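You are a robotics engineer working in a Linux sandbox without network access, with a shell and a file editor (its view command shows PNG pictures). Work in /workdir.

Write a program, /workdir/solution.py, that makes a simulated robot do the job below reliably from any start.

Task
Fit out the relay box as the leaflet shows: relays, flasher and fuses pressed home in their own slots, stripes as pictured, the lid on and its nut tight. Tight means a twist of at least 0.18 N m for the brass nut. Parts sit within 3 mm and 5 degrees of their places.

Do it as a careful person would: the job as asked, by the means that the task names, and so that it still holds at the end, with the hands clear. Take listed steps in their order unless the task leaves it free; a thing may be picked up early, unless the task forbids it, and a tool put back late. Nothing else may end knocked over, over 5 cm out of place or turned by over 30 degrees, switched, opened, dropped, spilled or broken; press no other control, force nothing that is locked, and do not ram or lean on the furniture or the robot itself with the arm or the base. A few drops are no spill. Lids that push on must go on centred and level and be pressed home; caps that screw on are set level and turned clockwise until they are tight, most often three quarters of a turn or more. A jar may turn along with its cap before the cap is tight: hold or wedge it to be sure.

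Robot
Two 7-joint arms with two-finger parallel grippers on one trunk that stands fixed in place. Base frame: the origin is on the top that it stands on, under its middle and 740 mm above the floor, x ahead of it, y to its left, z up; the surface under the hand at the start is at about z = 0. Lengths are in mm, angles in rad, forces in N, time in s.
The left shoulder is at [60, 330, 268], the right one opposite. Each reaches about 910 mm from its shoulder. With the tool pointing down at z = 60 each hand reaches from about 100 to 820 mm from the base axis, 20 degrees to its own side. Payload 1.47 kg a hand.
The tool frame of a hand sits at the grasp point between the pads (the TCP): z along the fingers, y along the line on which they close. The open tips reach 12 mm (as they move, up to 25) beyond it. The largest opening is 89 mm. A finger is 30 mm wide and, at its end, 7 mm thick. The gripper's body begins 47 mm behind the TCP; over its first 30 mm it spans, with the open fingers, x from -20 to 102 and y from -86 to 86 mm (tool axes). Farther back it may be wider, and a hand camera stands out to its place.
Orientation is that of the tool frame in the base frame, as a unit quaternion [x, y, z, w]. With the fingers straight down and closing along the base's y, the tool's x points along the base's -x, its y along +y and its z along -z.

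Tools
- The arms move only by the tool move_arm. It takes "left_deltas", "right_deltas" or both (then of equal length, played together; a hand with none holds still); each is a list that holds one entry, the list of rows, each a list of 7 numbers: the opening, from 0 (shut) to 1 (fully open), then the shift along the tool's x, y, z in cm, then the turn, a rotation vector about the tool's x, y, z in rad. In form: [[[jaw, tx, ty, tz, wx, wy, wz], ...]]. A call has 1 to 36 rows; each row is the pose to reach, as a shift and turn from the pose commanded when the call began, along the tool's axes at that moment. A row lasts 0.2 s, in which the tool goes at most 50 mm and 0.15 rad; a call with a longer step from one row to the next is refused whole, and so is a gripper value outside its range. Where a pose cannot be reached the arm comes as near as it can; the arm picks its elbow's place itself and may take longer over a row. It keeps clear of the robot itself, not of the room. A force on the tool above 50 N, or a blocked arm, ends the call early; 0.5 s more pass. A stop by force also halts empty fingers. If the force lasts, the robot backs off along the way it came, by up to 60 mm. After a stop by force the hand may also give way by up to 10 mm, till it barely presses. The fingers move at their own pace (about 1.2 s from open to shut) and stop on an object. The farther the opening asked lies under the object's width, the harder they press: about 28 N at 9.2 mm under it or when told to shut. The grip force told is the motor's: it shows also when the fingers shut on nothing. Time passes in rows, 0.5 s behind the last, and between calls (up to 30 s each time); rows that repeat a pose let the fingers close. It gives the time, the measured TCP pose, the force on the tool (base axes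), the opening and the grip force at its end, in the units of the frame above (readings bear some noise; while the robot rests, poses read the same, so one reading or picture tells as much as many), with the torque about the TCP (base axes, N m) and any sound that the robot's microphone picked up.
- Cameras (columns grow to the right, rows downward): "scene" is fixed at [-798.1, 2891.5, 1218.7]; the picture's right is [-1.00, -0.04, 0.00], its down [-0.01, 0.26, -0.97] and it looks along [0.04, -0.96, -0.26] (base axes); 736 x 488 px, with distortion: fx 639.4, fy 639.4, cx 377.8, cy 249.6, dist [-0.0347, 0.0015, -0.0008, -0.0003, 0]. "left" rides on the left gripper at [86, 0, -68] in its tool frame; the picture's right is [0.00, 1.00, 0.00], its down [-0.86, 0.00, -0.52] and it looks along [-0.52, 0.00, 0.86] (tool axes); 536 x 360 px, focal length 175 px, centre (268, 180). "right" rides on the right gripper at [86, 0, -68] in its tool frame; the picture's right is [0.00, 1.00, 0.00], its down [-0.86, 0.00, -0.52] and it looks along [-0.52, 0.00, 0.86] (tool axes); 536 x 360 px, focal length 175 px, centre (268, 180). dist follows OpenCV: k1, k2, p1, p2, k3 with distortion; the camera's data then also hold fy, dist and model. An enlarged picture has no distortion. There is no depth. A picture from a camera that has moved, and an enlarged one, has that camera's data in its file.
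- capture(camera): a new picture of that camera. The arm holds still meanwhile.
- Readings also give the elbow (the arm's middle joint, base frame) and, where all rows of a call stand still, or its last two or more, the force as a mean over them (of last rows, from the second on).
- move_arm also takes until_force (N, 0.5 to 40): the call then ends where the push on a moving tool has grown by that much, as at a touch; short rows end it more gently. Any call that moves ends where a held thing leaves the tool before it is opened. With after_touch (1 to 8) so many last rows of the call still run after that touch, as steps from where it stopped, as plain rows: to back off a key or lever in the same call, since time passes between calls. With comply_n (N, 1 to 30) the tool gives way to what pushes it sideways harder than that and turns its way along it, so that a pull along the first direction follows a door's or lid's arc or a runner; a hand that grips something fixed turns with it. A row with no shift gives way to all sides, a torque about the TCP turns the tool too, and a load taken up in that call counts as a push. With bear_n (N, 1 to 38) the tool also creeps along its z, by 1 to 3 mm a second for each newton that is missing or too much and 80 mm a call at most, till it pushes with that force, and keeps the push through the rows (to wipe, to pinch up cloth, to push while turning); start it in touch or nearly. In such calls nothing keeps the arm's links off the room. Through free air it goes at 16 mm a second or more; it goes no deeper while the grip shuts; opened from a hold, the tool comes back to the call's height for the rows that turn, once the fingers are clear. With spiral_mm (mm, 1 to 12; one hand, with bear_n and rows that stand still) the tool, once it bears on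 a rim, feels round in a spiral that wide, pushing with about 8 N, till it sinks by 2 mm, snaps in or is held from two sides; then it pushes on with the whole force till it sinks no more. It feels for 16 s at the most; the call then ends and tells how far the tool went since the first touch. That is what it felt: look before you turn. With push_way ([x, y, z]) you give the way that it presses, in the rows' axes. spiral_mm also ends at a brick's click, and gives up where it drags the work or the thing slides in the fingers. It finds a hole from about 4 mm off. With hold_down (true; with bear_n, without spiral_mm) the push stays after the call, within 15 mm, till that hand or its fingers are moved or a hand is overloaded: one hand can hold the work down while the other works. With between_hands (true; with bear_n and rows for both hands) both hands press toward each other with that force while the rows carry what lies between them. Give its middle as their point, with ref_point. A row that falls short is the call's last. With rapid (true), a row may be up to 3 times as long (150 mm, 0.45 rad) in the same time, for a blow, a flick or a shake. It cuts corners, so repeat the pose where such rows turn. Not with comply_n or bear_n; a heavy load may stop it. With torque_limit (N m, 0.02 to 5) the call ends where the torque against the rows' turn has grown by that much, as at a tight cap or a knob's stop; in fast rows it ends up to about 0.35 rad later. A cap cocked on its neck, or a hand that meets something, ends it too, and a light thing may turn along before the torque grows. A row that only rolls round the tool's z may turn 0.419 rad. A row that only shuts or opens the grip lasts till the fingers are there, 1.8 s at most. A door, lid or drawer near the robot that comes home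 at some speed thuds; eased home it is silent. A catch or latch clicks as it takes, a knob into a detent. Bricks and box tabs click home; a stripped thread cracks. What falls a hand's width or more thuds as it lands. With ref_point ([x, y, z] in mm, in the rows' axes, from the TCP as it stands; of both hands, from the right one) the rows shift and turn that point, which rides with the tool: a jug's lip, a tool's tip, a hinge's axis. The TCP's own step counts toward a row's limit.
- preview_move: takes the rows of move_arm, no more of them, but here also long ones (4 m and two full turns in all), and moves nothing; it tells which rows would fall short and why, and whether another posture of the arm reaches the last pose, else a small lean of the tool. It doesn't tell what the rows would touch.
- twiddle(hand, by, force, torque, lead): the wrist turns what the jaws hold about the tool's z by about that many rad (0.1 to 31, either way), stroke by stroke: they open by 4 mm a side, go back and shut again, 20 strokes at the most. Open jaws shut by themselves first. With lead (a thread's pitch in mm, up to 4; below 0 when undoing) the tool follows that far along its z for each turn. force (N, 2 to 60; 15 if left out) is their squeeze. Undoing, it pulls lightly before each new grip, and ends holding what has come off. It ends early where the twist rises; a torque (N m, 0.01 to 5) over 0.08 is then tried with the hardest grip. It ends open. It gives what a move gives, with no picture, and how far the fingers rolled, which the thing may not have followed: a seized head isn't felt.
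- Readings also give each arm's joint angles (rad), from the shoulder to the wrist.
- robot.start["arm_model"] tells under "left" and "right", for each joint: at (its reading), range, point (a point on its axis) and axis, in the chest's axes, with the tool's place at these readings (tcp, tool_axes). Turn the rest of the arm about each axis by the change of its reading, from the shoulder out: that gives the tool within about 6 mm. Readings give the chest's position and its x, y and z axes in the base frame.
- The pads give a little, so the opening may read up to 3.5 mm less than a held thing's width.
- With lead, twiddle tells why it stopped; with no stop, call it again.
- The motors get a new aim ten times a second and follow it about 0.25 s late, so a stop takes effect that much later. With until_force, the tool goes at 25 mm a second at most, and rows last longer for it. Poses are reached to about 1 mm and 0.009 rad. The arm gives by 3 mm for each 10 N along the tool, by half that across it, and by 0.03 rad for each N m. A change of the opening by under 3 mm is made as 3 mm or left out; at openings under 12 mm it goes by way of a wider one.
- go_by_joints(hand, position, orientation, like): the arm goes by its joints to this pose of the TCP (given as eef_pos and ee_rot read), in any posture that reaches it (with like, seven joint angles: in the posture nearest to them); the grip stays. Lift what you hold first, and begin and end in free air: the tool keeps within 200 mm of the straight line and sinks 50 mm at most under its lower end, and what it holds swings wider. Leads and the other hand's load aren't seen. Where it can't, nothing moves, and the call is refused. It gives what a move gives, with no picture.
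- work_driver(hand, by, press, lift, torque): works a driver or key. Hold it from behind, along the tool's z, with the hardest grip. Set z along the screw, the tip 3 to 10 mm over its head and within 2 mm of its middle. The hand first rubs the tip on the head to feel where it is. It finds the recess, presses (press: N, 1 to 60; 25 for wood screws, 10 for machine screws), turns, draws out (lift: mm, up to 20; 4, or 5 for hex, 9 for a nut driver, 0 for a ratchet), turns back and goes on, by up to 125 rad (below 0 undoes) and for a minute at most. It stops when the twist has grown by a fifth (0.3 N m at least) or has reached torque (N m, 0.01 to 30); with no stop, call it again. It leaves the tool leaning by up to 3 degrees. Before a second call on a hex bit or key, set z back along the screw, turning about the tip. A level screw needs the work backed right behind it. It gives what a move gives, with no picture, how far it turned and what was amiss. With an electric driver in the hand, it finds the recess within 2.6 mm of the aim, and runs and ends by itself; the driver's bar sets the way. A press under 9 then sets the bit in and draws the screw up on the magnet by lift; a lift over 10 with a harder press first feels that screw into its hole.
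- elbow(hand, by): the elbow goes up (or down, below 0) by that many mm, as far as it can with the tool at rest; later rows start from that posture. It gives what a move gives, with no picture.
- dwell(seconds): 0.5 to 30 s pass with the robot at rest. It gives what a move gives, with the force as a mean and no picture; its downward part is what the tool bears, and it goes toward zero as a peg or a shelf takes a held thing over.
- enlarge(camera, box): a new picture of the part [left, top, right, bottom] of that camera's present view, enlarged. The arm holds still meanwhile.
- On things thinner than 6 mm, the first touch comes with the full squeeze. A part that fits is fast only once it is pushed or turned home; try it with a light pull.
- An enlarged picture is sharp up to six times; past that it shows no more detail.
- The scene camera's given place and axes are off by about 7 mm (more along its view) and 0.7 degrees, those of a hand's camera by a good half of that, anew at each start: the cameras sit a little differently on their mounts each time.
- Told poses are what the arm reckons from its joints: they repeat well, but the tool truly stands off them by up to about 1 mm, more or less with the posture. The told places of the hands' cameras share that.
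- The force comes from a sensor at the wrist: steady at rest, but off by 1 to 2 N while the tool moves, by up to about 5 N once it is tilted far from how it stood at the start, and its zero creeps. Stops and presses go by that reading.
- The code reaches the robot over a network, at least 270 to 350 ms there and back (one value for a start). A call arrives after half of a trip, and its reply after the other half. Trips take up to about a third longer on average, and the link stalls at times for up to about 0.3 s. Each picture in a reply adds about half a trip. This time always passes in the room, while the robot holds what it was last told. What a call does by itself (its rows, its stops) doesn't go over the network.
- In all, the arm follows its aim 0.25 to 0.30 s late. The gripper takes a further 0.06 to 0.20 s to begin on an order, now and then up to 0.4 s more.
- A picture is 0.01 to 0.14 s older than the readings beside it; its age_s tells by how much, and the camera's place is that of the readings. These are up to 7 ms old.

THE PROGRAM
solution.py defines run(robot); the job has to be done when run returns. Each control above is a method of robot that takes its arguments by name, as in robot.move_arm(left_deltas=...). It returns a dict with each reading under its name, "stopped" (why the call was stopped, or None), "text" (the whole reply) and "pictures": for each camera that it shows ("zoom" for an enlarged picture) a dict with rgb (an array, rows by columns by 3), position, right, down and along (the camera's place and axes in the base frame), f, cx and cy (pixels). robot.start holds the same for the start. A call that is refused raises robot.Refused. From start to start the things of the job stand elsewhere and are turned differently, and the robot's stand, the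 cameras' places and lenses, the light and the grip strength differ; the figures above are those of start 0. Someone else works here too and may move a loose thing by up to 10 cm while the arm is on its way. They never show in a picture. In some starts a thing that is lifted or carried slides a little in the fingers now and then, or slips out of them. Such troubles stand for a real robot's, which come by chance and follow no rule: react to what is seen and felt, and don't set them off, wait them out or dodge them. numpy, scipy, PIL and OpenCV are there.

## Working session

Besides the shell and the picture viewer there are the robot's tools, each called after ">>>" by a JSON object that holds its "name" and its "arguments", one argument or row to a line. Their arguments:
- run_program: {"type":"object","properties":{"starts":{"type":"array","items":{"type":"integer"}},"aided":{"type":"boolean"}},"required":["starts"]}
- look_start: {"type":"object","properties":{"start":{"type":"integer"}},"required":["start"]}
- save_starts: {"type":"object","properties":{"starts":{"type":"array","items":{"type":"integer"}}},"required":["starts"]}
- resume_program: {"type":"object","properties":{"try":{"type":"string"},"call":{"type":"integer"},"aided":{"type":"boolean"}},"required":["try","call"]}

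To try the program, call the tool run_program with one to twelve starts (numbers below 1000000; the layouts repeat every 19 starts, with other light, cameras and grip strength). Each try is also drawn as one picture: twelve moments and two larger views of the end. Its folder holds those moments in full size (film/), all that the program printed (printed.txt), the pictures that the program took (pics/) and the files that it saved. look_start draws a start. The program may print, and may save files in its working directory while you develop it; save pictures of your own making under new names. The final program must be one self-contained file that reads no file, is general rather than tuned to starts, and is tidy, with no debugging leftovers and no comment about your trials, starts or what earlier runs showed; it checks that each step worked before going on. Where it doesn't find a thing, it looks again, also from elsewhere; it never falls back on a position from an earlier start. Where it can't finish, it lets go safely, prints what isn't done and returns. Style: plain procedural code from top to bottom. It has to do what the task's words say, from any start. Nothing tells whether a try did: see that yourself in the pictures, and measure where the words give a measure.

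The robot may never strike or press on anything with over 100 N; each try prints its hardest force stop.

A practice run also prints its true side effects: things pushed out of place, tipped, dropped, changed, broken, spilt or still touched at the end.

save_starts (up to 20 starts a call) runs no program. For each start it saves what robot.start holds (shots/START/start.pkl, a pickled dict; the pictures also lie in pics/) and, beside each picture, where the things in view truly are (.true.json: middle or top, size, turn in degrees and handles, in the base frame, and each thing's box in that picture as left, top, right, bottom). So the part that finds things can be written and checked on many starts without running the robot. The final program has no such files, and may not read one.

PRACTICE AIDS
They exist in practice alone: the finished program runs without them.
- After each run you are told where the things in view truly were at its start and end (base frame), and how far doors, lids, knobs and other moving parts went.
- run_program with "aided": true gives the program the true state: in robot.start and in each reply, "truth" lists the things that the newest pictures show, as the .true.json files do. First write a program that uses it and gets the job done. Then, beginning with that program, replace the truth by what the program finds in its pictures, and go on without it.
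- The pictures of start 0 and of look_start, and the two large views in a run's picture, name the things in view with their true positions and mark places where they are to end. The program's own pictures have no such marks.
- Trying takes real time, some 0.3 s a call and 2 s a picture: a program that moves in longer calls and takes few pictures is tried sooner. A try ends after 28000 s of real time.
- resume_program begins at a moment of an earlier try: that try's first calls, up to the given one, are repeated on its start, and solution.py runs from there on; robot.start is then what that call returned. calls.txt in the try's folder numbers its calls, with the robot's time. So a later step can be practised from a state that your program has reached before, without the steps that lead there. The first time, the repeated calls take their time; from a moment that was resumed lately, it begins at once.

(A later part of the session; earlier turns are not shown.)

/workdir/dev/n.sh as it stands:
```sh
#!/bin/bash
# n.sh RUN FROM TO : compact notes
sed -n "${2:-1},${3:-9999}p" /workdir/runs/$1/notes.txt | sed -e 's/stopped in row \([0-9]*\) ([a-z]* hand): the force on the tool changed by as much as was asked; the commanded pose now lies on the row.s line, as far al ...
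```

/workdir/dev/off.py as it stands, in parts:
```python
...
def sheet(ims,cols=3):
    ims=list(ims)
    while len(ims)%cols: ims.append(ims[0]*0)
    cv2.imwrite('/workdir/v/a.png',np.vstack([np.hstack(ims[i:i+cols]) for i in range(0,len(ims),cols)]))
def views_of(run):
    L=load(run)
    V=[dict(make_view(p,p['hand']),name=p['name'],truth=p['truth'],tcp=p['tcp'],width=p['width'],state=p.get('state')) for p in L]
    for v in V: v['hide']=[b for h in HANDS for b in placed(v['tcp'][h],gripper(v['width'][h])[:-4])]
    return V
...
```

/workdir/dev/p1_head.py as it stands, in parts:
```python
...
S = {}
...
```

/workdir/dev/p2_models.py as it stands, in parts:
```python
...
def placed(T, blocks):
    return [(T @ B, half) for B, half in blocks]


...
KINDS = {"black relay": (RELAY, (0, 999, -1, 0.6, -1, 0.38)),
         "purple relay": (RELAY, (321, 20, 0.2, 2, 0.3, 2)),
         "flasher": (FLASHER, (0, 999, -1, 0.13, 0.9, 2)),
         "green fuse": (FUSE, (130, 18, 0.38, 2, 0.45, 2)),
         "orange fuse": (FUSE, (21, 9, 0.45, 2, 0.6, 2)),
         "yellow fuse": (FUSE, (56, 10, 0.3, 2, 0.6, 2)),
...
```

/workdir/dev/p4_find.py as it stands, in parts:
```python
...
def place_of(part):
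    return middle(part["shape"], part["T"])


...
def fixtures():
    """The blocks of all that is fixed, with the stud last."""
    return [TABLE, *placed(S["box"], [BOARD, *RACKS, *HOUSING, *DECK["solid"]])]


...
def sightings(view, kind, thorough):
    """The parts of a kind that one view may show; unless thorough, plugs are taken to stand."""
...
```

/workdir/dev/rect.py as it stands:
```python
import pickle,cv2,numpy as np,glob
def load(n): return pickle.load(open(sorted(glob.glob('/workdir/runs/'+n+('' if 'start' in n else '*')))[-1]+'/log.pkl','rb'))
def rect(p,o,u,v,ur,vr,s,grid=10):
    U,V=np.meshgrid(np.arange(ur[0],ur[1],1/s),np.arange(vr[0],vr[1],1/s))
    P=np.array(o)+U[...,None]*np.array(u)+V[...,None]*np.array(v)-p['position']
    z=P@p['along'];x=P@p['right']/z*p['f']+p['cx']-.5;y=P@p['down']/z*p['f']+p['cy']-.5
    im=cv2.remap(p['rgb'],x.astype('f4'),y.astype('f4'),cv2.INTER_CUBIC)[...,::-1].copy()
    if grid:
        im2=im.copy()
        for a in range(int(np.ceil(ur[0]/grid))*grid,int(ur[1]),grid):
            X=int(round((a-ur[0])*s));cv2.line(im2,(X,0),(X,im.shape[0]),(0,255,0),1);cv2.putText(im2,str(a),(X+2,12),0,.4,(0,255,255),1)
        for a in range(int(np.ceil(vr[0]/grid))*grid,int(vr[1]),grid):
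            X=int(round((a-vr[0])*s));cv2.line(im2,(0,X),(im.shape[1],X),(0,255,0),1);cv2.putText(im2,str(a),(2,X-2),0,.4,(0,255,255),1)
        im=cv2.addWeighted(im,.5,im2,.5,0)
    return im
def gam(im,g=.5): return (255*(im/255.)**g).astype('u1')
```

>>> {"name": "run_program", "arguments": {
  "starts": [0,9],
  "aided": true
}}

```text
start 0: the program ran to its end; ended at 53 s after 39 calls; force stops 0; side effects: none; picture: runs/009_start0/film.png
truly, at the start (base frame, mm): clear lid middle [357.0, -295.0, 43.0], turned -86.0 degrees; blade fuse middle [307.0, 266.0, 17.0], turned 77.0 degrees; blade fuse middle [314.0, 324.0, 17.0], turned 77.0 degrees; blade fuse middle [237.0, 100.0, 35.0], turned -90.0 degrees; blade fuse middle [426.0, 304.0, 17.0], turned -108.0 degrees; blade fuse middle [236.0, -12.0, 17.0], turned -70.0 degrees; blade fuse middle [300.0, 198.0, 17.0], turned -81.0 degrees; lamp relay middle [362.0, 275.0, 38.0], turned -90.0 degrees; lamp relay middle [362.0, 107.0, 38.0], turned 0.0 degrees; horn relay middle [362.0, 219.0, 38.0], turned -180.0 degrees; flasher can middle [362.0, 163.0, 41.0], turned -90.0 degrees; brass nut middle [201.0, -338.0, 20.0], turned 150.0 degrees; relay box middle [347.0, -50.0, 69.0], turned -90.0 degrees; wiring leaflet middle [580.0, -15.0, 133.0], turned -92.0 degrees; wiring board middle [312.0, -50.0, 15.0], turned -90.0 degrees; ignition coil box middle [302.0, 425.0, 28.0], turned -84.0 degrees
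truly, at the end (base frame, mm): clear lid middle [357.0, -295.0, 43.0], turned -86.0 degrees; blade fuse middle [307.0, 266.0, 17.0], turned 77.0 degrees; blade fuse middle [314.0, 324.0, 17.0], turned 77.0 degrees; blade fuse middle [237.0, 100.0, 35.0], turned -90.0 degrees; blade fuse middle [426.0, 304.0, 17.0], turned -108.0 degrees; blade fuse middle [236.0, -12.0, 17.0], turned -70.0 degrees; blade fuse middle [300.0, 198.0, 17.0], turned -81.0 degrees; lamp relay middle [362.0, 275.0, 38.0], turned -90.0 degrees; lamp relay middle [362.0, 107.0, 38.0], turned 0.0 degrees; horn relay middle [362.0, 219.0, 38.0], turned -180.0 degrees; flasher can middle [362.0, 163.0, 41.0], turned -90.0 degrees; brass nut middle [201.0, -338.0, 20.0], turned 150.0 degrees; red tape gun middle [315.0, -525.0, 29.0], turned 0.0 degrees; wiring leaflet middle [580.0, -15.0, 133.0], turned -92.0 degrees; relay box middle [347.0, -50.0, 69.0], turned -90.0 degrees; wiring board middle [312.0, -50.0, 15.0], turned -90.0 degrees
 <hook>
    try: r = inner(*a, **k)
             ~~~~~^^^^^^^^^
  File "solution.py", line 1093, in survey
    for part in sightings(view, kind, station is not STATIONS[0])]
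                ~~~~~~~~~^^^^^^^^^^^^^^^^^^^^^^^^^^^^^^^^^^^^^^^^
  File "solution.py", line 727, in sightings
    rests = None if thorough or KINDS[kind][0] in (FUSE, NUT) else 1
                                ^^^^^^^^^^^^^^^^^^^^^^^^^^^^^
ValueError: operands could not be broadcast together with shapes (120,18) (194,18)

start 9: the program ran to its end; ended at 59 s after 39 calls; force stops 0; side effects: none; picture: runs/009_start9/film.png
truly, at the start (base frame, mm): clear lid middle [277.0, -331.0, 43.0], turned -4.0 degrees; blade fuse middle [199.0, -31.0, 17.0], turned 1.0 degrees; blade fuse middle [265.0, 286.0, 17.0], turned 70.0 degrees; blade fuse middle [287.0, 372.0, 17.0], turned 97.0 degrees; blade fuse middle [187.0, 294.0, 35.0], turned -90.0 degrees; blade fuse middle [248.0, 329.0, 17.0], turned -67.0 degrees; blade fuse middle [369.0, 361.0, 17.0], turned 72.0 degrees; lamp relay middle [312.0, 325.0, 38.0], turned -90.0 degrees; lamp relay middle [312.0, 157.0, 38.0], turned 0.0 degrees; horn relay middle [312.0, 269.0, 38.0], turned 180.0 degrees; flasher can middle [312.0, 213.0, 41.0], turned -90.0 degrees; brass nut middle [113.0, 23.0, 13.0], turned -88.0 degrees; wiring leaflet middle [513.0, 4.0, 133.0], turned -91.0 degrees; relay box middle [297.0, 0.0, 69.0], turned -90.0 degrees; disc sander plug middle [750.0, 142.0, 200.0], turned 180.0 degrees; cordless polisher middle [850.0, -101.0, 294.0], turned -180.0 degrees
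truly, at the end (base frame, mm): clear lid middle [277.0, -331.0, 43.0], turned -4.0 degrees; blade fuse middle [199.0, -31.0, 17.0], turned 1.0 degrees; blade fuse middle [265.0, 286.0, 17.0], turned 70.0 degrees; blade fuse middle [287.0, 372.0, 17.0], turned 97.0 degrees; blade fuse middle [187.0, 294.0, 35.0], turned -90.0 degrees; blade fuse middle [248.0, 329.0, 17.0], turned -67.0 degrees; blade fuse middle [369.0, 361.0, 17.0], turned 72.0 degrees; lamp relay middle [312.0, 325.0, 38.0], turned -90.0 degrees; lamp relay middle [312.0, 157.0, 38.0], turned 0.0 degrees; horn relay middle [312.0, 269.0, 38.0], turned 180.0 degrees; flasher can middle [312.0, 213.0, 41.0], turned -90.0 degrees; brass nut middle [113.0, 23.0, 13.0], turned -88.0 degrees; red tape gun middle [265.0, -475.0, 29.0], turned 0.0 degrees; wiring leaflet middle [513.0, 4.0, 133.0], turned -91.0 degrees; relay box middle [297.0, 0.0, 69.0], turned -90.0 degrees; wiring board middle [262.0, 0.0, 15.0], turned -90.0 degrees
 <hook>
    try: r = inner(*a, **k)
             ~~~~~^^^^^^^^^
  File "solution.py", line 1093, in survey
    for part in sightings(view, kind, station is not STATIONS[0])]
                ~~~~~~~~~^^^^^^^^^^^^^^^^^^^^^^^^^^^^^^^^^^^^^^^^
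  File "solution.py", line 727, in sightings
    rests = None if thorough or KINDS[kind][0] in (FUSE, NUT) else 1
                                ^^^^^^^^^^^^^^^^^^^^^^^^^^^^^
ValueError: operands could not be broadcast together with shapes (120,18) (194,18)
```

```bash
cd /workdir/dev; sed -i 's/if thorough or KINDS\[kind\]\[0\] in (FUSE, NUT) else 1/if thorough or kind.endswith(("fuse", "nut")) else 1/' p4_find.py; ./n.sh 009_start0 1 60 150; cat >> off.py <<'E'
def restore(v):
    S.update(pickle.loads(v['state']))
    for p in S['loose']+S['fitted']+[h for h in S['held'].values() if h]: p['shape']=KINDS[p['kind']][0]; p['views']=[]
    S.setdefault('arms',pickle.load(open('/workdir/shots/0/start.pkl','rb'))['arm_model'])
def views(run):
    V=views_of(run)
    for v in V:
        restore(v)
        if v['hand'] in S['boxes']: v['hide']+=fixtures()
        for p in S['fitted']: v['hide']+=placed(p['T'],p['shape']['solid'])
    return V
def partstr(p): return '%s %s z%s m%.2f' % (p['kind'], np.round(place_of(p)), np.round(p['T'][:3, 2], 2), p['merit'])
E
cat > t2.py <<'E'
exec(open('/workdir/dev/off.py').read())
V=[v for v in views(sys.argv[1]) if v['name']=='survey'][:8]
for v in V:
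    restore(v); S['loose']=[]; t=time.time()
    for k in KINDS:
        for p in sightings(v,k,False): print('  ',partstr(p))
    print(round(time.time()-t,1))
sheet([v['rgb'][...,::-1] for v in V],2)
E
python3 t2.py 009_start0
```

```text
[2 #1] mv5 l [379.6 270.3 380.4] l15 c25 F [-0.6, -0.1, -0.2] w 88.7 j7 -2.3 
[4 #2] mv5 r [380. -270.4 380.9] l15 c-25 F [0.1, -0.1, 0.5] w 88.7 j7 -2.4 
[4 #3] pic 0 l find_box
[4 #3] *box [348. -52. 58.] [0. 0. 0.]
[4 #4] pic 1 l begin
[4 #5] pic 2 r begin
[9 #7] mv10 l [319.1 569.9 289.9] l0 c90 F [-0.2, 0.0, -0.1] w 88.7 j7 -1.8 
[12 #9] mv7 r [367.9 -51.6 207.3] l0 c-0 F [-0.1, 0.0, 0.2] w 88.7 j7 -2.4 
[12 #10] pic 3 r calibrate_camera
[15 #12] mv10 r [348.1 -92.2 248.1] l0 c-80 F [0.0, 0.1, 0.1] w 88.7 j7 -1.0 
[15 #13] pic 4 r calibrate_camera
[19 #15] mv11 r [297.6 -52.3 227.4] l10 c-160 F [0.0, 0.1, 0.2] w 88.7 j7 0.5 
[19 #16] pic 5 r calibrate_camera
[24 #18] mv17 r [387.9 -222.3 367.6] l15 c-45 F [0.0, 0.2, 0.0] w 88.7 j7 -1.9 
[24 #19] pic 6 r calibrate_camera
[24 #19] *calibrate right [347.8 -49.1 58. ] [0. 0. 0.] [2. 0.9 0.1] [0.1 0. -0.2]
[30 #21] mv11 r [320.4 -568.9 290.3] l0 c-120 F [0.1, 0.0, 0.0] w 88.7 j7 -1.3 
[34 #23] mv14 l [369.1 -48.5 207.5] l0 c-0 F [-0.1, 0.0, -0.1] w 88.7 j7 -2.3 
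[34 #24] pic 7 l calibrate_camera
[39 #26] mv10 l [346.7 -9.6 247.1] l0 c80 F [-0.1, 0.1, 0.1] w 88.7 j7 -0.9 
[39 #27] pic 8 l calibrate_camera
[42 #29] mv11 l [297.9 -48.8 228.1] l10 c160 F [-0.2, 0.5, 0.2] w 88.7 j7 0.8 
[42 #30] pic 9 l calibrate_camera
[48 #32] mv17 l [387.7 120.2 368.4] l15 c45 F [-0.7, 0.0, -0.2] w 88.7 j7 -1.7 
[48 #33] pic 10 l calibrate_camera
[48 #33] *calibrate left [346. -49.4 58. ] [0. 0. 0.1] [-0.9 -3.9 5.9] [-0. -0.1 -0.1]
[48 #33] *leaflet [484.6 -13.6 -1.2] [0. 1.4 -1.6] 0.6911179005841398
[51 #35] mv4 l [401.7 180.8 370.5] l17 c25 F [-0.8, -0.1, 0.1] w 88.7 j7 -2.2 
[51 #36] pic 11 l survey
[51 #37] pic 12 l survey
[51 #38] pic 13 l survey
[51 #39] pic 14 l survey
[51 #39] *CRASH Traceback (most recent call last):
 File "solution.py", line 1704, in run
 _run(robot)
 ~~~~^^^^^^^
 File "solution.py", line 1622, in run
 begin(robot)
 ~~~~~^^^^^^^
 File "solution.py", line 1077, in begin
 survey(hand, STATIONS[0], KINDS)
 ~~~~~~^^^^^^^^^^^^^^^^^^^^^^^^^^
 File "solution.py", line 1678, in <hook>
 try: r = inner(*a, **k)
 ~~~~~^^^^^^^^^
 File "solution.py", line 1093, in survey
 for part in sightings(view, kind, station is not STATIONS[0])]
 ~~~~~~~~~^^^^^^^^^^^^^^^^^^^^^^^^^^^^^^^^^^^^^^^^
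 File "solution.py", line 727, in sightings
 rests = None if thorough or KINDS[kind][0] in (FUSE, NUT) else 1
 ^^^^^^^^^^^^^^^^^^^^^^^^^^^^^
ValueError: operands could not be broadcast together with shapes (120,18) (194,18) 

[51 #39] *END
   orange fuse [231.  88.  39.] z[ 0.01 -0.02  1.  ] m0.39
   orange fuse [238. 109.  39.] z[ 0.02  0.03 -1.  ] m0.40
   yellow fuse [236.  -6.  16.] z[ 0.26  0.96 -0.  ] m0.95
   yellow fuse [243. 100.  41.] z[-0.  0.  1.] m0.42
   nut [242.  -4.  20.] z[ 0. -0.  1.] m0.42
   nut [250. 102.  42.] z[-0.07 -1.    0.  ] m0.36
6.5
   purple relay [360. 219.  43.] z[-0. -0.  1.] m0.82
   flasher [357. 163.  32.] z[ 0.32 -0.    0.95] m0.81
   green fuse [308. 260.  16.] z[ 0.39 -0.92 -0.  ] m0.98
   orange fuse [231.  88.  39.] z[-0.01 -0.02  1.  ] m0.39
   orange fuse [314. 303.  19.] z[0.12 0.06 0.99] m0.36
   orange fuse [307. 326.   7.] z[-0.91  0.39 -0.12] m0.82
   yellow fuse [243. 100.  41.] z[-0. -0.  1.] m0.42
   red fuse [301. 204.  16.] z[0.47 0.88 0.  ] m1.01
   nut [376. 165.  42.] z[1.   0.03 0.  ] m0.37
9.0
   black relay [360. 107.  43.] z[-0.  0.  1.] m0.88
   purple relay [360. 219.  43.] z[ 0. -0.  1.] m0.91
   flasher [357. 163.  32.] z[ 0.32 -0.01  0.95] m0.79
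   orange fuse [359. 209.  40.] z[ 0.15 -0.09  0.98] m0.46
   yellow fuse [242. 104.  41.] z[ 0. -0.  1.] m0.36
   red fuse [294. 201.  21.] z[0.01 0.01 1.  ] m0.81
   red fuse [301. 204.  16.] z[0.46 0.89 0.  ] m0.99
   nut [250. 102.  42.] z[-0.06 -1.    0.  ] m0.37
   nut [381. 115.  42.] z[-1. -0. -0.] m0.40
   nut [382. 168.  38.] z[-1.   -0.   -0.07] m0.35
8.5
   black relay [360. 107.  43.] z[-0.  0.  1.] m0.87
   black relay [360. 275.  43.] z[-0. -0.  1.] m0.97
   purple relay [360. 219.  43.] z[0. 0. 1.] m0.91
   flasher [357. 164.  32.] z[ 0.3  -0.02  0.95] m0.79
   green fuse [307. 260.  16.] z[ 0.39 -0.92 -0.  ] m0.98
   orange fuse [310. 318.  16.] z[-0.38 -0.93 -0.  ] m0.94
   blue fuse [428. 299.  16.] z[ 0.62 -0.79 -0.  ] m0.90
   red fuse [301. 204.  16.] z[0.47 0.88 0.  ] m1.00
   lid [362. 127.  66.] z[-0.04 -0.18  0.98] m0.35
   nut [383. 109.  36.] z[-0.99 -0.01 -0.13] m0.45
   nut [382. 167.  38.] z[-1.   -0.   -0.09] m0.37
   nut [360. 260.  37.] z[-0.1   0.95  0.31] m0.44
8.7
```

View /workdir/v/a.png

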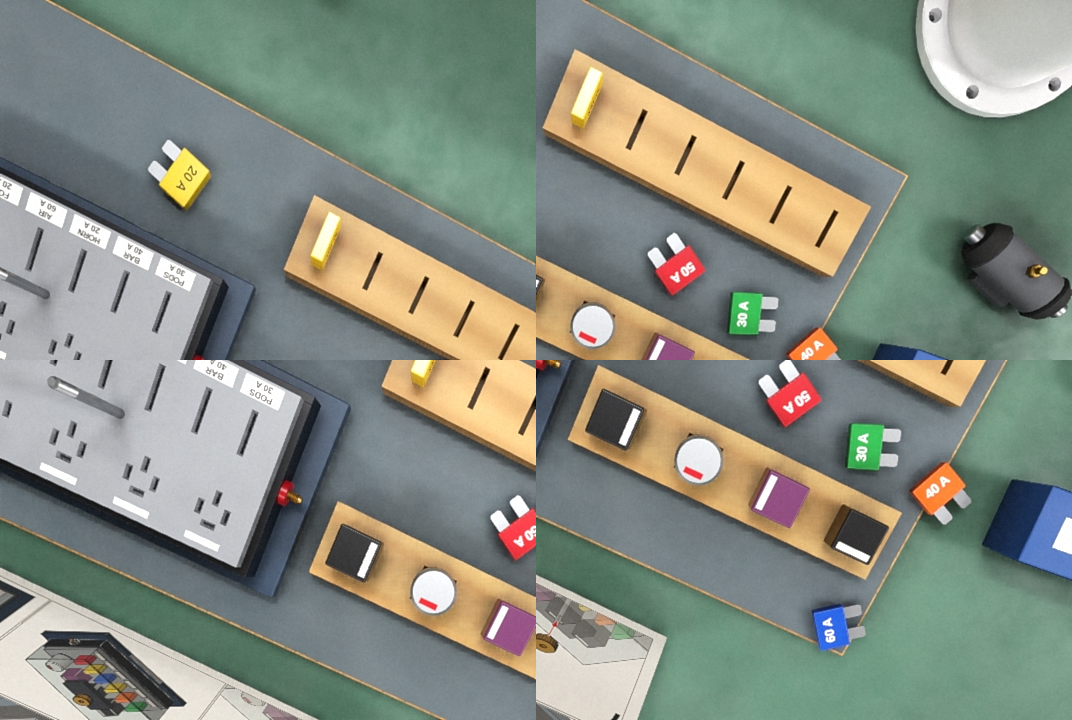

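```bash
cd /workdir && ls dev runs && cat dev/build.sh && wc -l dev/p*.py
```

```text
dev:
build.sh
debug.py
deckfit.py
e1.py
e2.py
e3.py
e4.py
e_common.py
kin.py
kin2.py
lay.py
lib0.py
lib1.py
mock.py
n.sh
off.py
p1_head.py
p2_models.py
p3_fit.py
p4_find.py
p5_move.py
p6_look.py
p7_plan.py
p8_work.py
rect.py
sheet.py
t1.py
t2.py

runs:
002_start1
003_start0
004_start0
005_start1
005_start10
005_start12
005_start9
007_start0
007_start13
007_start14
008_start16
008_start3
009_start0
009_start9
#!/bin/bash
cd /workdir/dev; if [ "$1" = final ]; then cat p[1-8]_*.py > ../solution.py; else cat p[1-8]_*.py debug.py $1 > ../solution.py; fi; python3 -c "import sys;sys.path.insert(0,'/workdir');import solution" && wc -l ../solution.py
   81 dev/p1_head.py
  251 dev/p2_models.py
  221 dev/p3_fit.py
  213 dev/p4_find.py
  239 dev/p5_move.py
  160 dev/p6_look.py
  145 dev/p7_plan.py
  326 dev/p8_work.py
 1636 total
```

```bash
cd /workdir && cat dev/p1_head.py dev/p2_models.py
```

```text
"""Fits out the relay box: relays, flasher, fuses, lid and nut, in the leaflet's order.

Lengths are in mm.  Poses are 4 x 4 matrices in the base frame.  Each hand camera is first
calibrated on the box's deck; parts are then measured by fitting their edges in the pictures.
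"""
import cv2
import numpy as np
from numpy.linalg import inv, norm
from scipy.optimize import least_squares
from scipy.spatial.transform import Rotation

HANDS = ("left", "right")
S = {}


class Trouble(Exception):
    """A step did not work out."""


# ---------------------------------------------------------------- poses

def pose(R=np.eye(3), p=(0, 0, 0)):
    T = np.eye(4)
    T[:3, :3], T[:3, 3] = R, p
    return T


def shift(x=0.0, y=0.0, z=0.0):
    return pose(p=(x, y, z))


def spin(w):
    return cv2.Rodrigues(np.array(w, float))[0]


def turn(axis, degrees):
    return pose(spin(np.eye(3)["xyz".index(axis)] * np.radians(degrees)))


def rotvec(T):
    return Rotation.from_matrix(T[:3, :3]).as_rotvec()


def small(v):
    """The pose of a shift and a rotation vector."""
    return pose(spin(v[3:6]), v[:3])


def apply(T, points):
    return np.asarray(points, float) @ T[:3, :3].T + T[:3, 3]


def unit(v):
    return v / np.maximum(norm(v, axis=-1, keepdims=True), 1e-9)


def wrapped(degrees):
    return (degrees + 180) % 360 - 180


def grid(*axes):
    return np.array(np.meshgrid(*axes, indexing="ij"), float).reshape(len(axes), -1).T


def span(reach, step):
    return np.arange(-(reach // step), reach // step + 1) * step


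def heading(T):
    return np.degrees(np.arctan2(T[1, 0], T[0, 0]))


def lean(T):
    """How far a tool leans from pointing straight down (degrees)."""
    return np.degrees(np.arccos(np.clip(-T[2, 2], -1, 1)))


def down(p, yaw=0.0, pitch=0.0):
    """Tool pointing down at p; at yaw 0 its camera is on the robot's side."""
    return shift(*p) @ turn("z", yaw) @ turn("y", 180 + pitch)


# ---------------------------------------------------------------- shapes
# An edge sample is a row: point, direction, the normals of its two faces, the way to its
# brighter side (if known), its weight, whether it lies on a smoothly curved face, and the
# radius to which it is rounded.  A block is a pair of a pose and half sizes.

def edge(a, b, n1, n2, brighter=(0, 0, 0), weight=1.0, smooth=0, radius=0.0):
    a, b = np.array(a, float), np.array(b, float)
    length = norm(b - a)
    count = int(np.clip(round(length / 2.5), 1, 16))
    used = max(0.3, 1 - (1.6 + radius) / length)
    centre = (a + b) / 2 - radius * np.add(n1, n2)
    return [[*(centre + (b - a) * used * ((k + 0.5) / count - 0.5)), *unit(b - a),
             *n1, *n2, *brighter, weight, smooth, radius] for k in range(count)]


def sides(outline):
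    """Ends and outward normal of each side of an anticlockwise outline."""
    corners = np.c_[outline, np.zeros(len(outline))]
    return [(a, b, unit(np.cross(b - a, (0, 0, 1))))
            for a, b in zip(corners, np.roll(corners, -1, 0))]


def cuboid(length, width, height, radius):
    up, rows, walls = np.array([0.0, 0, 1]), [], sides(oblong(0, 0, length, width))
    for (a, b, n), (_, _, before) in zip(walls, walls[-1:] + walls):
        rows += edge(a, b, n, -up, radius=radius)
        rows += edge(a + height * up, b + height * up, n, up, radius=radius)
        rows += edge(a, a + height * up, n, before, radius=radius)
    return rows


def lathe(profile, count=30):
    """A round body from its profile: radius and height, from the bottom outward and up."""
    corners = np.insert(np.array(profile, float), 1, 0, axis=1)
    normals = unit(np.cross((0, 1, 0), np.diff(corners, axis=0)))
    step, rows = turn("z", 360 / count), []
    for corner, below, above in zip(corners[1:], normals, normals[1:]):
        rows += edge(corner - (0, 0.5, 0), corner + (0, 0.5, 0), below, above,
                     weight=corner[0] / 13)
    for a, b, n in zip(corners, corners[1:], normals):
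        if b[2] - a[2] > 2.5:
            beside = [apply(turn("z", side * 180 / count), n) for side in (-1, 1)]
            rows += edge(a, b, *beside, smooth=1)
    return [row for k in range(count) for row in moved(np.linalg.matrix_power(step, k), rows)]


def mark(outline, z, shade, weight=1.0, face=1):
    """A flat mark; shade is 1 if it is brighter than its ground, -1 if darker, 0 if either."""
    up = np.array([0.0, 0, 1])
    return [row for a, b, n in sides(outline)
            for row in edge(a + z * up, b + z * up, face * up, face * up, -shade * n, weight)]


def oblong(x, y, length, width):
    return np.array([(-1, -1), (1, -1), (1, 1), (-1, 1)]) * (length / 2, width / 2) + (x, y)


def circle(radius, count=32):
    angles = np.arange(count) * 2 * np.pi / count
    return radius * np.c_[np.cos(angles), np.sin(angles)]


def moved(T, rows):
    rows = np.array(rows, float)
    rows[:, :15] = (rows[:, :15].reshape(-1, 3) @ T[:3, :3].T).reshape(-1, 15)
    rows[:, :3] += T[:3, 3]
    return list(rows)


def block(x, y, z):
    """A block from its ranges along the three axes."""
    ranges = np.sort(np.array([x, y, z], float), axis=1)
    return shift(*ranges.mean(1)), (ranges[:, 1] - ranges[:, 0]) / 2


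def placed(T, blocks):
    return [(T @ B, half) for B, half in blocks]


# The box's frame: origin on the deck at the stud, x toward the relays.
DECK_HEIGHT, STUD_LENGTH, BOARD_HEIGHT = 58.0, 68.0, 12.0
RELAY_SEATS = [shift(29, 46 * (1.5 - k)) for k in range(4)]
FUSE_SEATS = [shift(-22, 29 * (2.5 - k)) for k in range(6)]
LID_SEAT, NUT_SEAT = shift(z=43), shift(z=53)
RELAY_PINS = [(8.5, 0, 1), (0, 8.5, 0), (0, -8.5, 0), (-8.5, 0, 0)]
FLASHER_PINS = [(8, 0, 1), (-3, 8, 0), (-3, -8, 0)]


def deck_shape():
    marks = []
    for seat in FUSE_SEATS:
        x, y = seat[:2, 3]
        marks += [(oblong(x, y, 27.1, 3.9), -1), (oblong(x - 25, y, 11.2, 24.2), 1)]
    for seat, pins in zip(RELAY_SEATS, [RELAY_PINS] * 3 + [FLASHER_PINS]):
        x, y = seat[:2, 3]
        marks.append((oblong(x + 19, y, 4.2, 22.2), 1) if pins is RELAY_PINS
                     else (oblong(x + 19, y, 4.2, 12), -1))
        marks += [(oblong(x + dx, y + dy, *((3.9, 9.1) if across else (9.1, 3.9))), -1)
                  for dx, dy, across in pins]
    rows = mark(oblong(0, 0, 108, 188), 0, 1, 0.5)
    drawing = np.zeros((4 * 106, 4 * 182), "f4")
    for corners, shade in marks:
        rows += mark(corners, 0, shade, 1 if shade > 0 else 0.6)
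        corners = (corners[:, ::-1] + (91, 53)) * 4
        cv2.fillConvexPoly(drawing, corners.round().astype(int), 0.4 if shade > 0 else -1)
    return {"edges": np.array(rows), "solid": [block((-3, 3), (-3, 3), (0, STUD_LENGTH))],
            "drawing": drawing}


def blade(width, length):
    """A flat blade that hangs from the origin, in the x-z plane."""
    w = width / 2
    outline = [(-w, 0), (-w, 1.8 - length), (1.5 - w, -length), (w - 1.5, -length),
               (w, 1.8 - length), (w, 0)]
    rows = [row for a, b, n in sides(outline)[:-1]
            for row in edge(a, b, (0, 0, 1), (0, 0, -1))]
    return moved(turn("x", 90), rows)


def round_solid(radius, low, high):
    B, half = block((-0.92 * radius, 0.92 * radius), (-0.38 * radius, 0.38 * radius), (low, high))
    return [(turn("z", angle) @ B, half) for angle in (0, 45, 90, 135)]


def pinch(T, width, cover, along_x=0.0, along_z=0.0):
    """A way to grip: across the y of T, with the pads reaching cover mm all round a spot."""
    spots = grid(np.linspace(-along_x, along_x, 5), [0], np.linspace(-along_z, along_z, 9))
    return {"T": T, "width": width, "cover": cover, "spots": spots}


def round_pinches(z, width, cover, along_z):
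    return [pinch(shift(z=z) @ turn("z", angle), width, cover, 0, along_z)
            for angle in range(0, 180, 30)]


# A part's frame has its origin in the middle of the face that it is seated on, and the box's
# axes once it is home.  Its rests are the ways in which it can lie, each with the turn about
# the vertical after which it looks the same; its twins are the turns that leave it unchanged.
# To be fitted it is held from above, "bite" mm deep, with the tool at one of its "holds".
# Where it has to be set down for a better grip, it is left in one of its "layings".
UPRIGHT, INVERTED, LYING = np.eye(4), turn("x", 180), turn("x", 90)


def fuse_shape():
    rows = cuboid(29.2, 8.7, 21.6, 0.8)
    for x in (-8.1, 8.1):
        rows += moved(shift(x), blade(8.2, 12.7))
    body = block((-14.6, 14.6), (-4.45, 4.45), (0, 21.6))
    return {"edges": np.array(rows), "half": (14.6, 4.45), "height": 21.6, "pins": 12.7,
            "solid": [body], "blocks": [body, block((-12.2, 12.2), (-0.5, 0.5), (-12.7, 0))],
            "rests": [(UPRIGHT, 180), (INVERTED, 180), (turn("y", 90), 360)]
            + [(turn("x", tilt), 360) for tilt in (55, 90, 125)]
            + [(turn("y", roll) @ LYING, 360) for roll in (-30, 30)],
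            "twins": (0, 180), "holds": (0, 180), "bite": 11, "round": False,
            "pinches": [pinch(shift(z=10.8), 8.7, 4, 10, 6.5),
                        pinch(shift(z=10.8) @ turn("z", 90), 29.2, 3.3, 0.8, 7.3),
                        pinch(shift(z=4.45) @ LYING, 34.3, 2.8)],
            "layings": [LYING, turn("x", -90)]}


def plug_shape(rows, half, height, pins, solid, step):
    for x, y, across in pins:
        rows += moved(shift(x, y) @ turn("z", 90 * across), blade(6.3, 11.3))
    centre = shift(z=height / 2)
    pinches = (round_pinches(height / 2, 2 * half, 5, 11) if step < 90 else
               [pinch(centre @ turn("z", angle), 2 * half, 5, 8, 8) for angle in (0, 90)])
    lying = [LYING @ turn("z", roll) for roll in range(0, 360, step)]
    return {"edges": np.array(rows), "half": (half, half), "height": height, "pins": 11.0,
            "solid": solid, "blocks": solid + [block((-11.7, 9), (-9, 9), (-11, 0))],
            "rests": [(rest, 360) for rest in (UPRIGHT, INVERTED, *lying)],
            "twins": (0,), "holds": range(0, 360, step), "bite": 12, "round": step < 90,
            "pinches": pinches, "layings": lying}


def relay_shape():
    rows = cuboid(27.8, 27.8, 26.1, 1.3) + mark(oblong(10, 0, 4.3, 22.2), 26.1, 1, 2)
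    return plug_shape(rows, 14, 26, RELAY_PINS, [block((-14, 14), (-14, 14), (0, 26))], 90)


def flasher_shape():
    rows = lathe([(0, 0), (14.85, 0), (14.7, 29.8), (13, 32), (0, 32)])
    rows += mark(oblong(8, 0, 4, 12), 32, -1, 3)
    return plug_shape(rows, 14.8, 32, FLASHER_PINS, round_solid(14.8, 0, 32), 45)


def nut_shape():
    rows = lathe([(0, 0), (7.2, 0), (7.2, 5), (13.3, 5), (13.3, 14.2), (12.9, 15), (0, 15)])
    rows += mark(circle(3.9, 16), 15, 0) + mark(circle(3.9, 16), 0, 0, face=-1)
    solid = round_solid(13.3, 5, 15) + round_solid(7.2, 0, 5)
    return {"edges": np.array(rows), "half": (13.3, 13.3), "height": 15.0, "pins": 0.0,
            "solid": solid, "blocks": solid,
            "rests": [(UPRIGHT, 1), (INVERTED, 1)]
            + [(turn("x", tilt), 360) for tilt in (30, 60, 90, 120, 150)],
            "twins": range(0, 360, 30), "holds": range(0, 360, 30), "bite": 9, "round": True,
            "pinches": round_pinches(10, 26.6, 3, 2) + round_pinches(2.5, 14.4, 2, 0.5)
            + [pinch(shift(z=7.5) @ LYING, 15, 4, 3, 3)],
            "layings": [UPRIGHT]}


def lid_shape():
    """The lid is told by its handle; the clear cover hangs 52 mm below that."""
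    rows = cuboid(39.8, 79.4, 10, 1.5) + mark(circle(3.9, 16), 10, 0, 2)
    handle = block((-20, 20), (-40, 40), (0, 10))
    return {"edges": np.array(rows), "half": (20, 40), "height": 10.0, "pins": 52.0,
            "solid": [handle], "blocks": [handle, block((-59, 59), (-99, 99), (-52, 0))],
            "rests": [(UPRIGHT, 180)],
            "twins": (0, 180), "holds": (90, 270), "bite": 8.5, "round": False,
            "pinches": [], "layings": [UPRIGHT]}


def leaflet_shape():
    """The leaflet's leaning face, from the middle of its foot."""
    face = turn("y", -70)
    return {"edges": np.array(moved(face, mark(oblong(141, 0, 282, 420), 0, 0))), "solid": [],
            "blocks": placed(face, [block((0, 282), (-210, 210), (-60, 0))])}


DECK, FUSE, RELAY, FLASHER = deck_shape(), fuse_shape(), relay_shape(), flasher_shape()
NUT, LID, LEAFLET = nut_shape(), lid_shape(), leaflet_shape()

# What the box stands on and is made of, in its own frame.
BOARD = block((-170, 100), (-370, 370), (-58, -46))
RACKS = [block((-135, -85), (130, 350), (-46, -28)), block((-10, 40), (132, 350), (-46, -28))]
HOUSING = [block((-68, 68), (-115, 115), (-46, -36)), block((-59, 59), (-99, 99), (-36, -6)),
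           block((-8, 8), (-115, 115), (-36, -14)), block((-54, 54), (-94, 94), (-6, 0))]
CLUTTER = [block((-250, 250), (side * 412, side * 900), (-58, 2)) for side in (-1, 1)]
TABLE = block((-2000, 2000), (-2000, 2000), (-100, 0))
PEDESTALS = [*placed(shift(60, 330), round_solid(65, 0, 270)),
             *placed(shift(60, -330), round_solid(65, 0, 270)),
             block((-40, 40), (-40, 40), (0, 900))]

# Each kind of part: its shape and its paint, as hue, hue tolerance, least and most
# saturation, and least and most brightness (the deck's is 1).
KINDS = {"black relay": (RELAY, (0, 999, -1, 0.6, -1, 0.38)),
         "purple relay": (RELAY, (321, 20, 0.2, 2, 0.3, 2)),
         "flasher": (FLASHER, (0, 999, -1, 0.13, 0.9, 2)),
         "green fuse": (FUSE, (130, 18, 0.38, 2, 0.45, 2)),
         "orange fuse": (FUSE, (21, 9, 0.45, 2, 0.6, 2)),
         "yellow fuse": (FUSE, (56, 10, 0.3, 2, 0.6, 2)),
         "blue fuse": (FUSE, (222, 14, 0.45, 2, 0.62, 2)),
         "red fuse": (FUSE, (-2, 11, 0.45, 2, 0.55, 2)),
         "lid": (LID, (0, 999, -1, 0.1, 0.25, 0.62)),
         "nut": (NUT, (40, 10, 0.55, 2, 0.25, 1.2))}

# The leaflet's steps, with the seats counted from its left.
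PLUGS = [*zip(["black relay", "black relay", "purple relay", "flasher"], RELAY_SEATS),
         *zip(["green fuse", "orange fuse", "yellow fuse", "blue fuse", "yellow fuse", "red fuse"],
              FUSE_SEATS)]

NUT_TORQUE = 0.27
```

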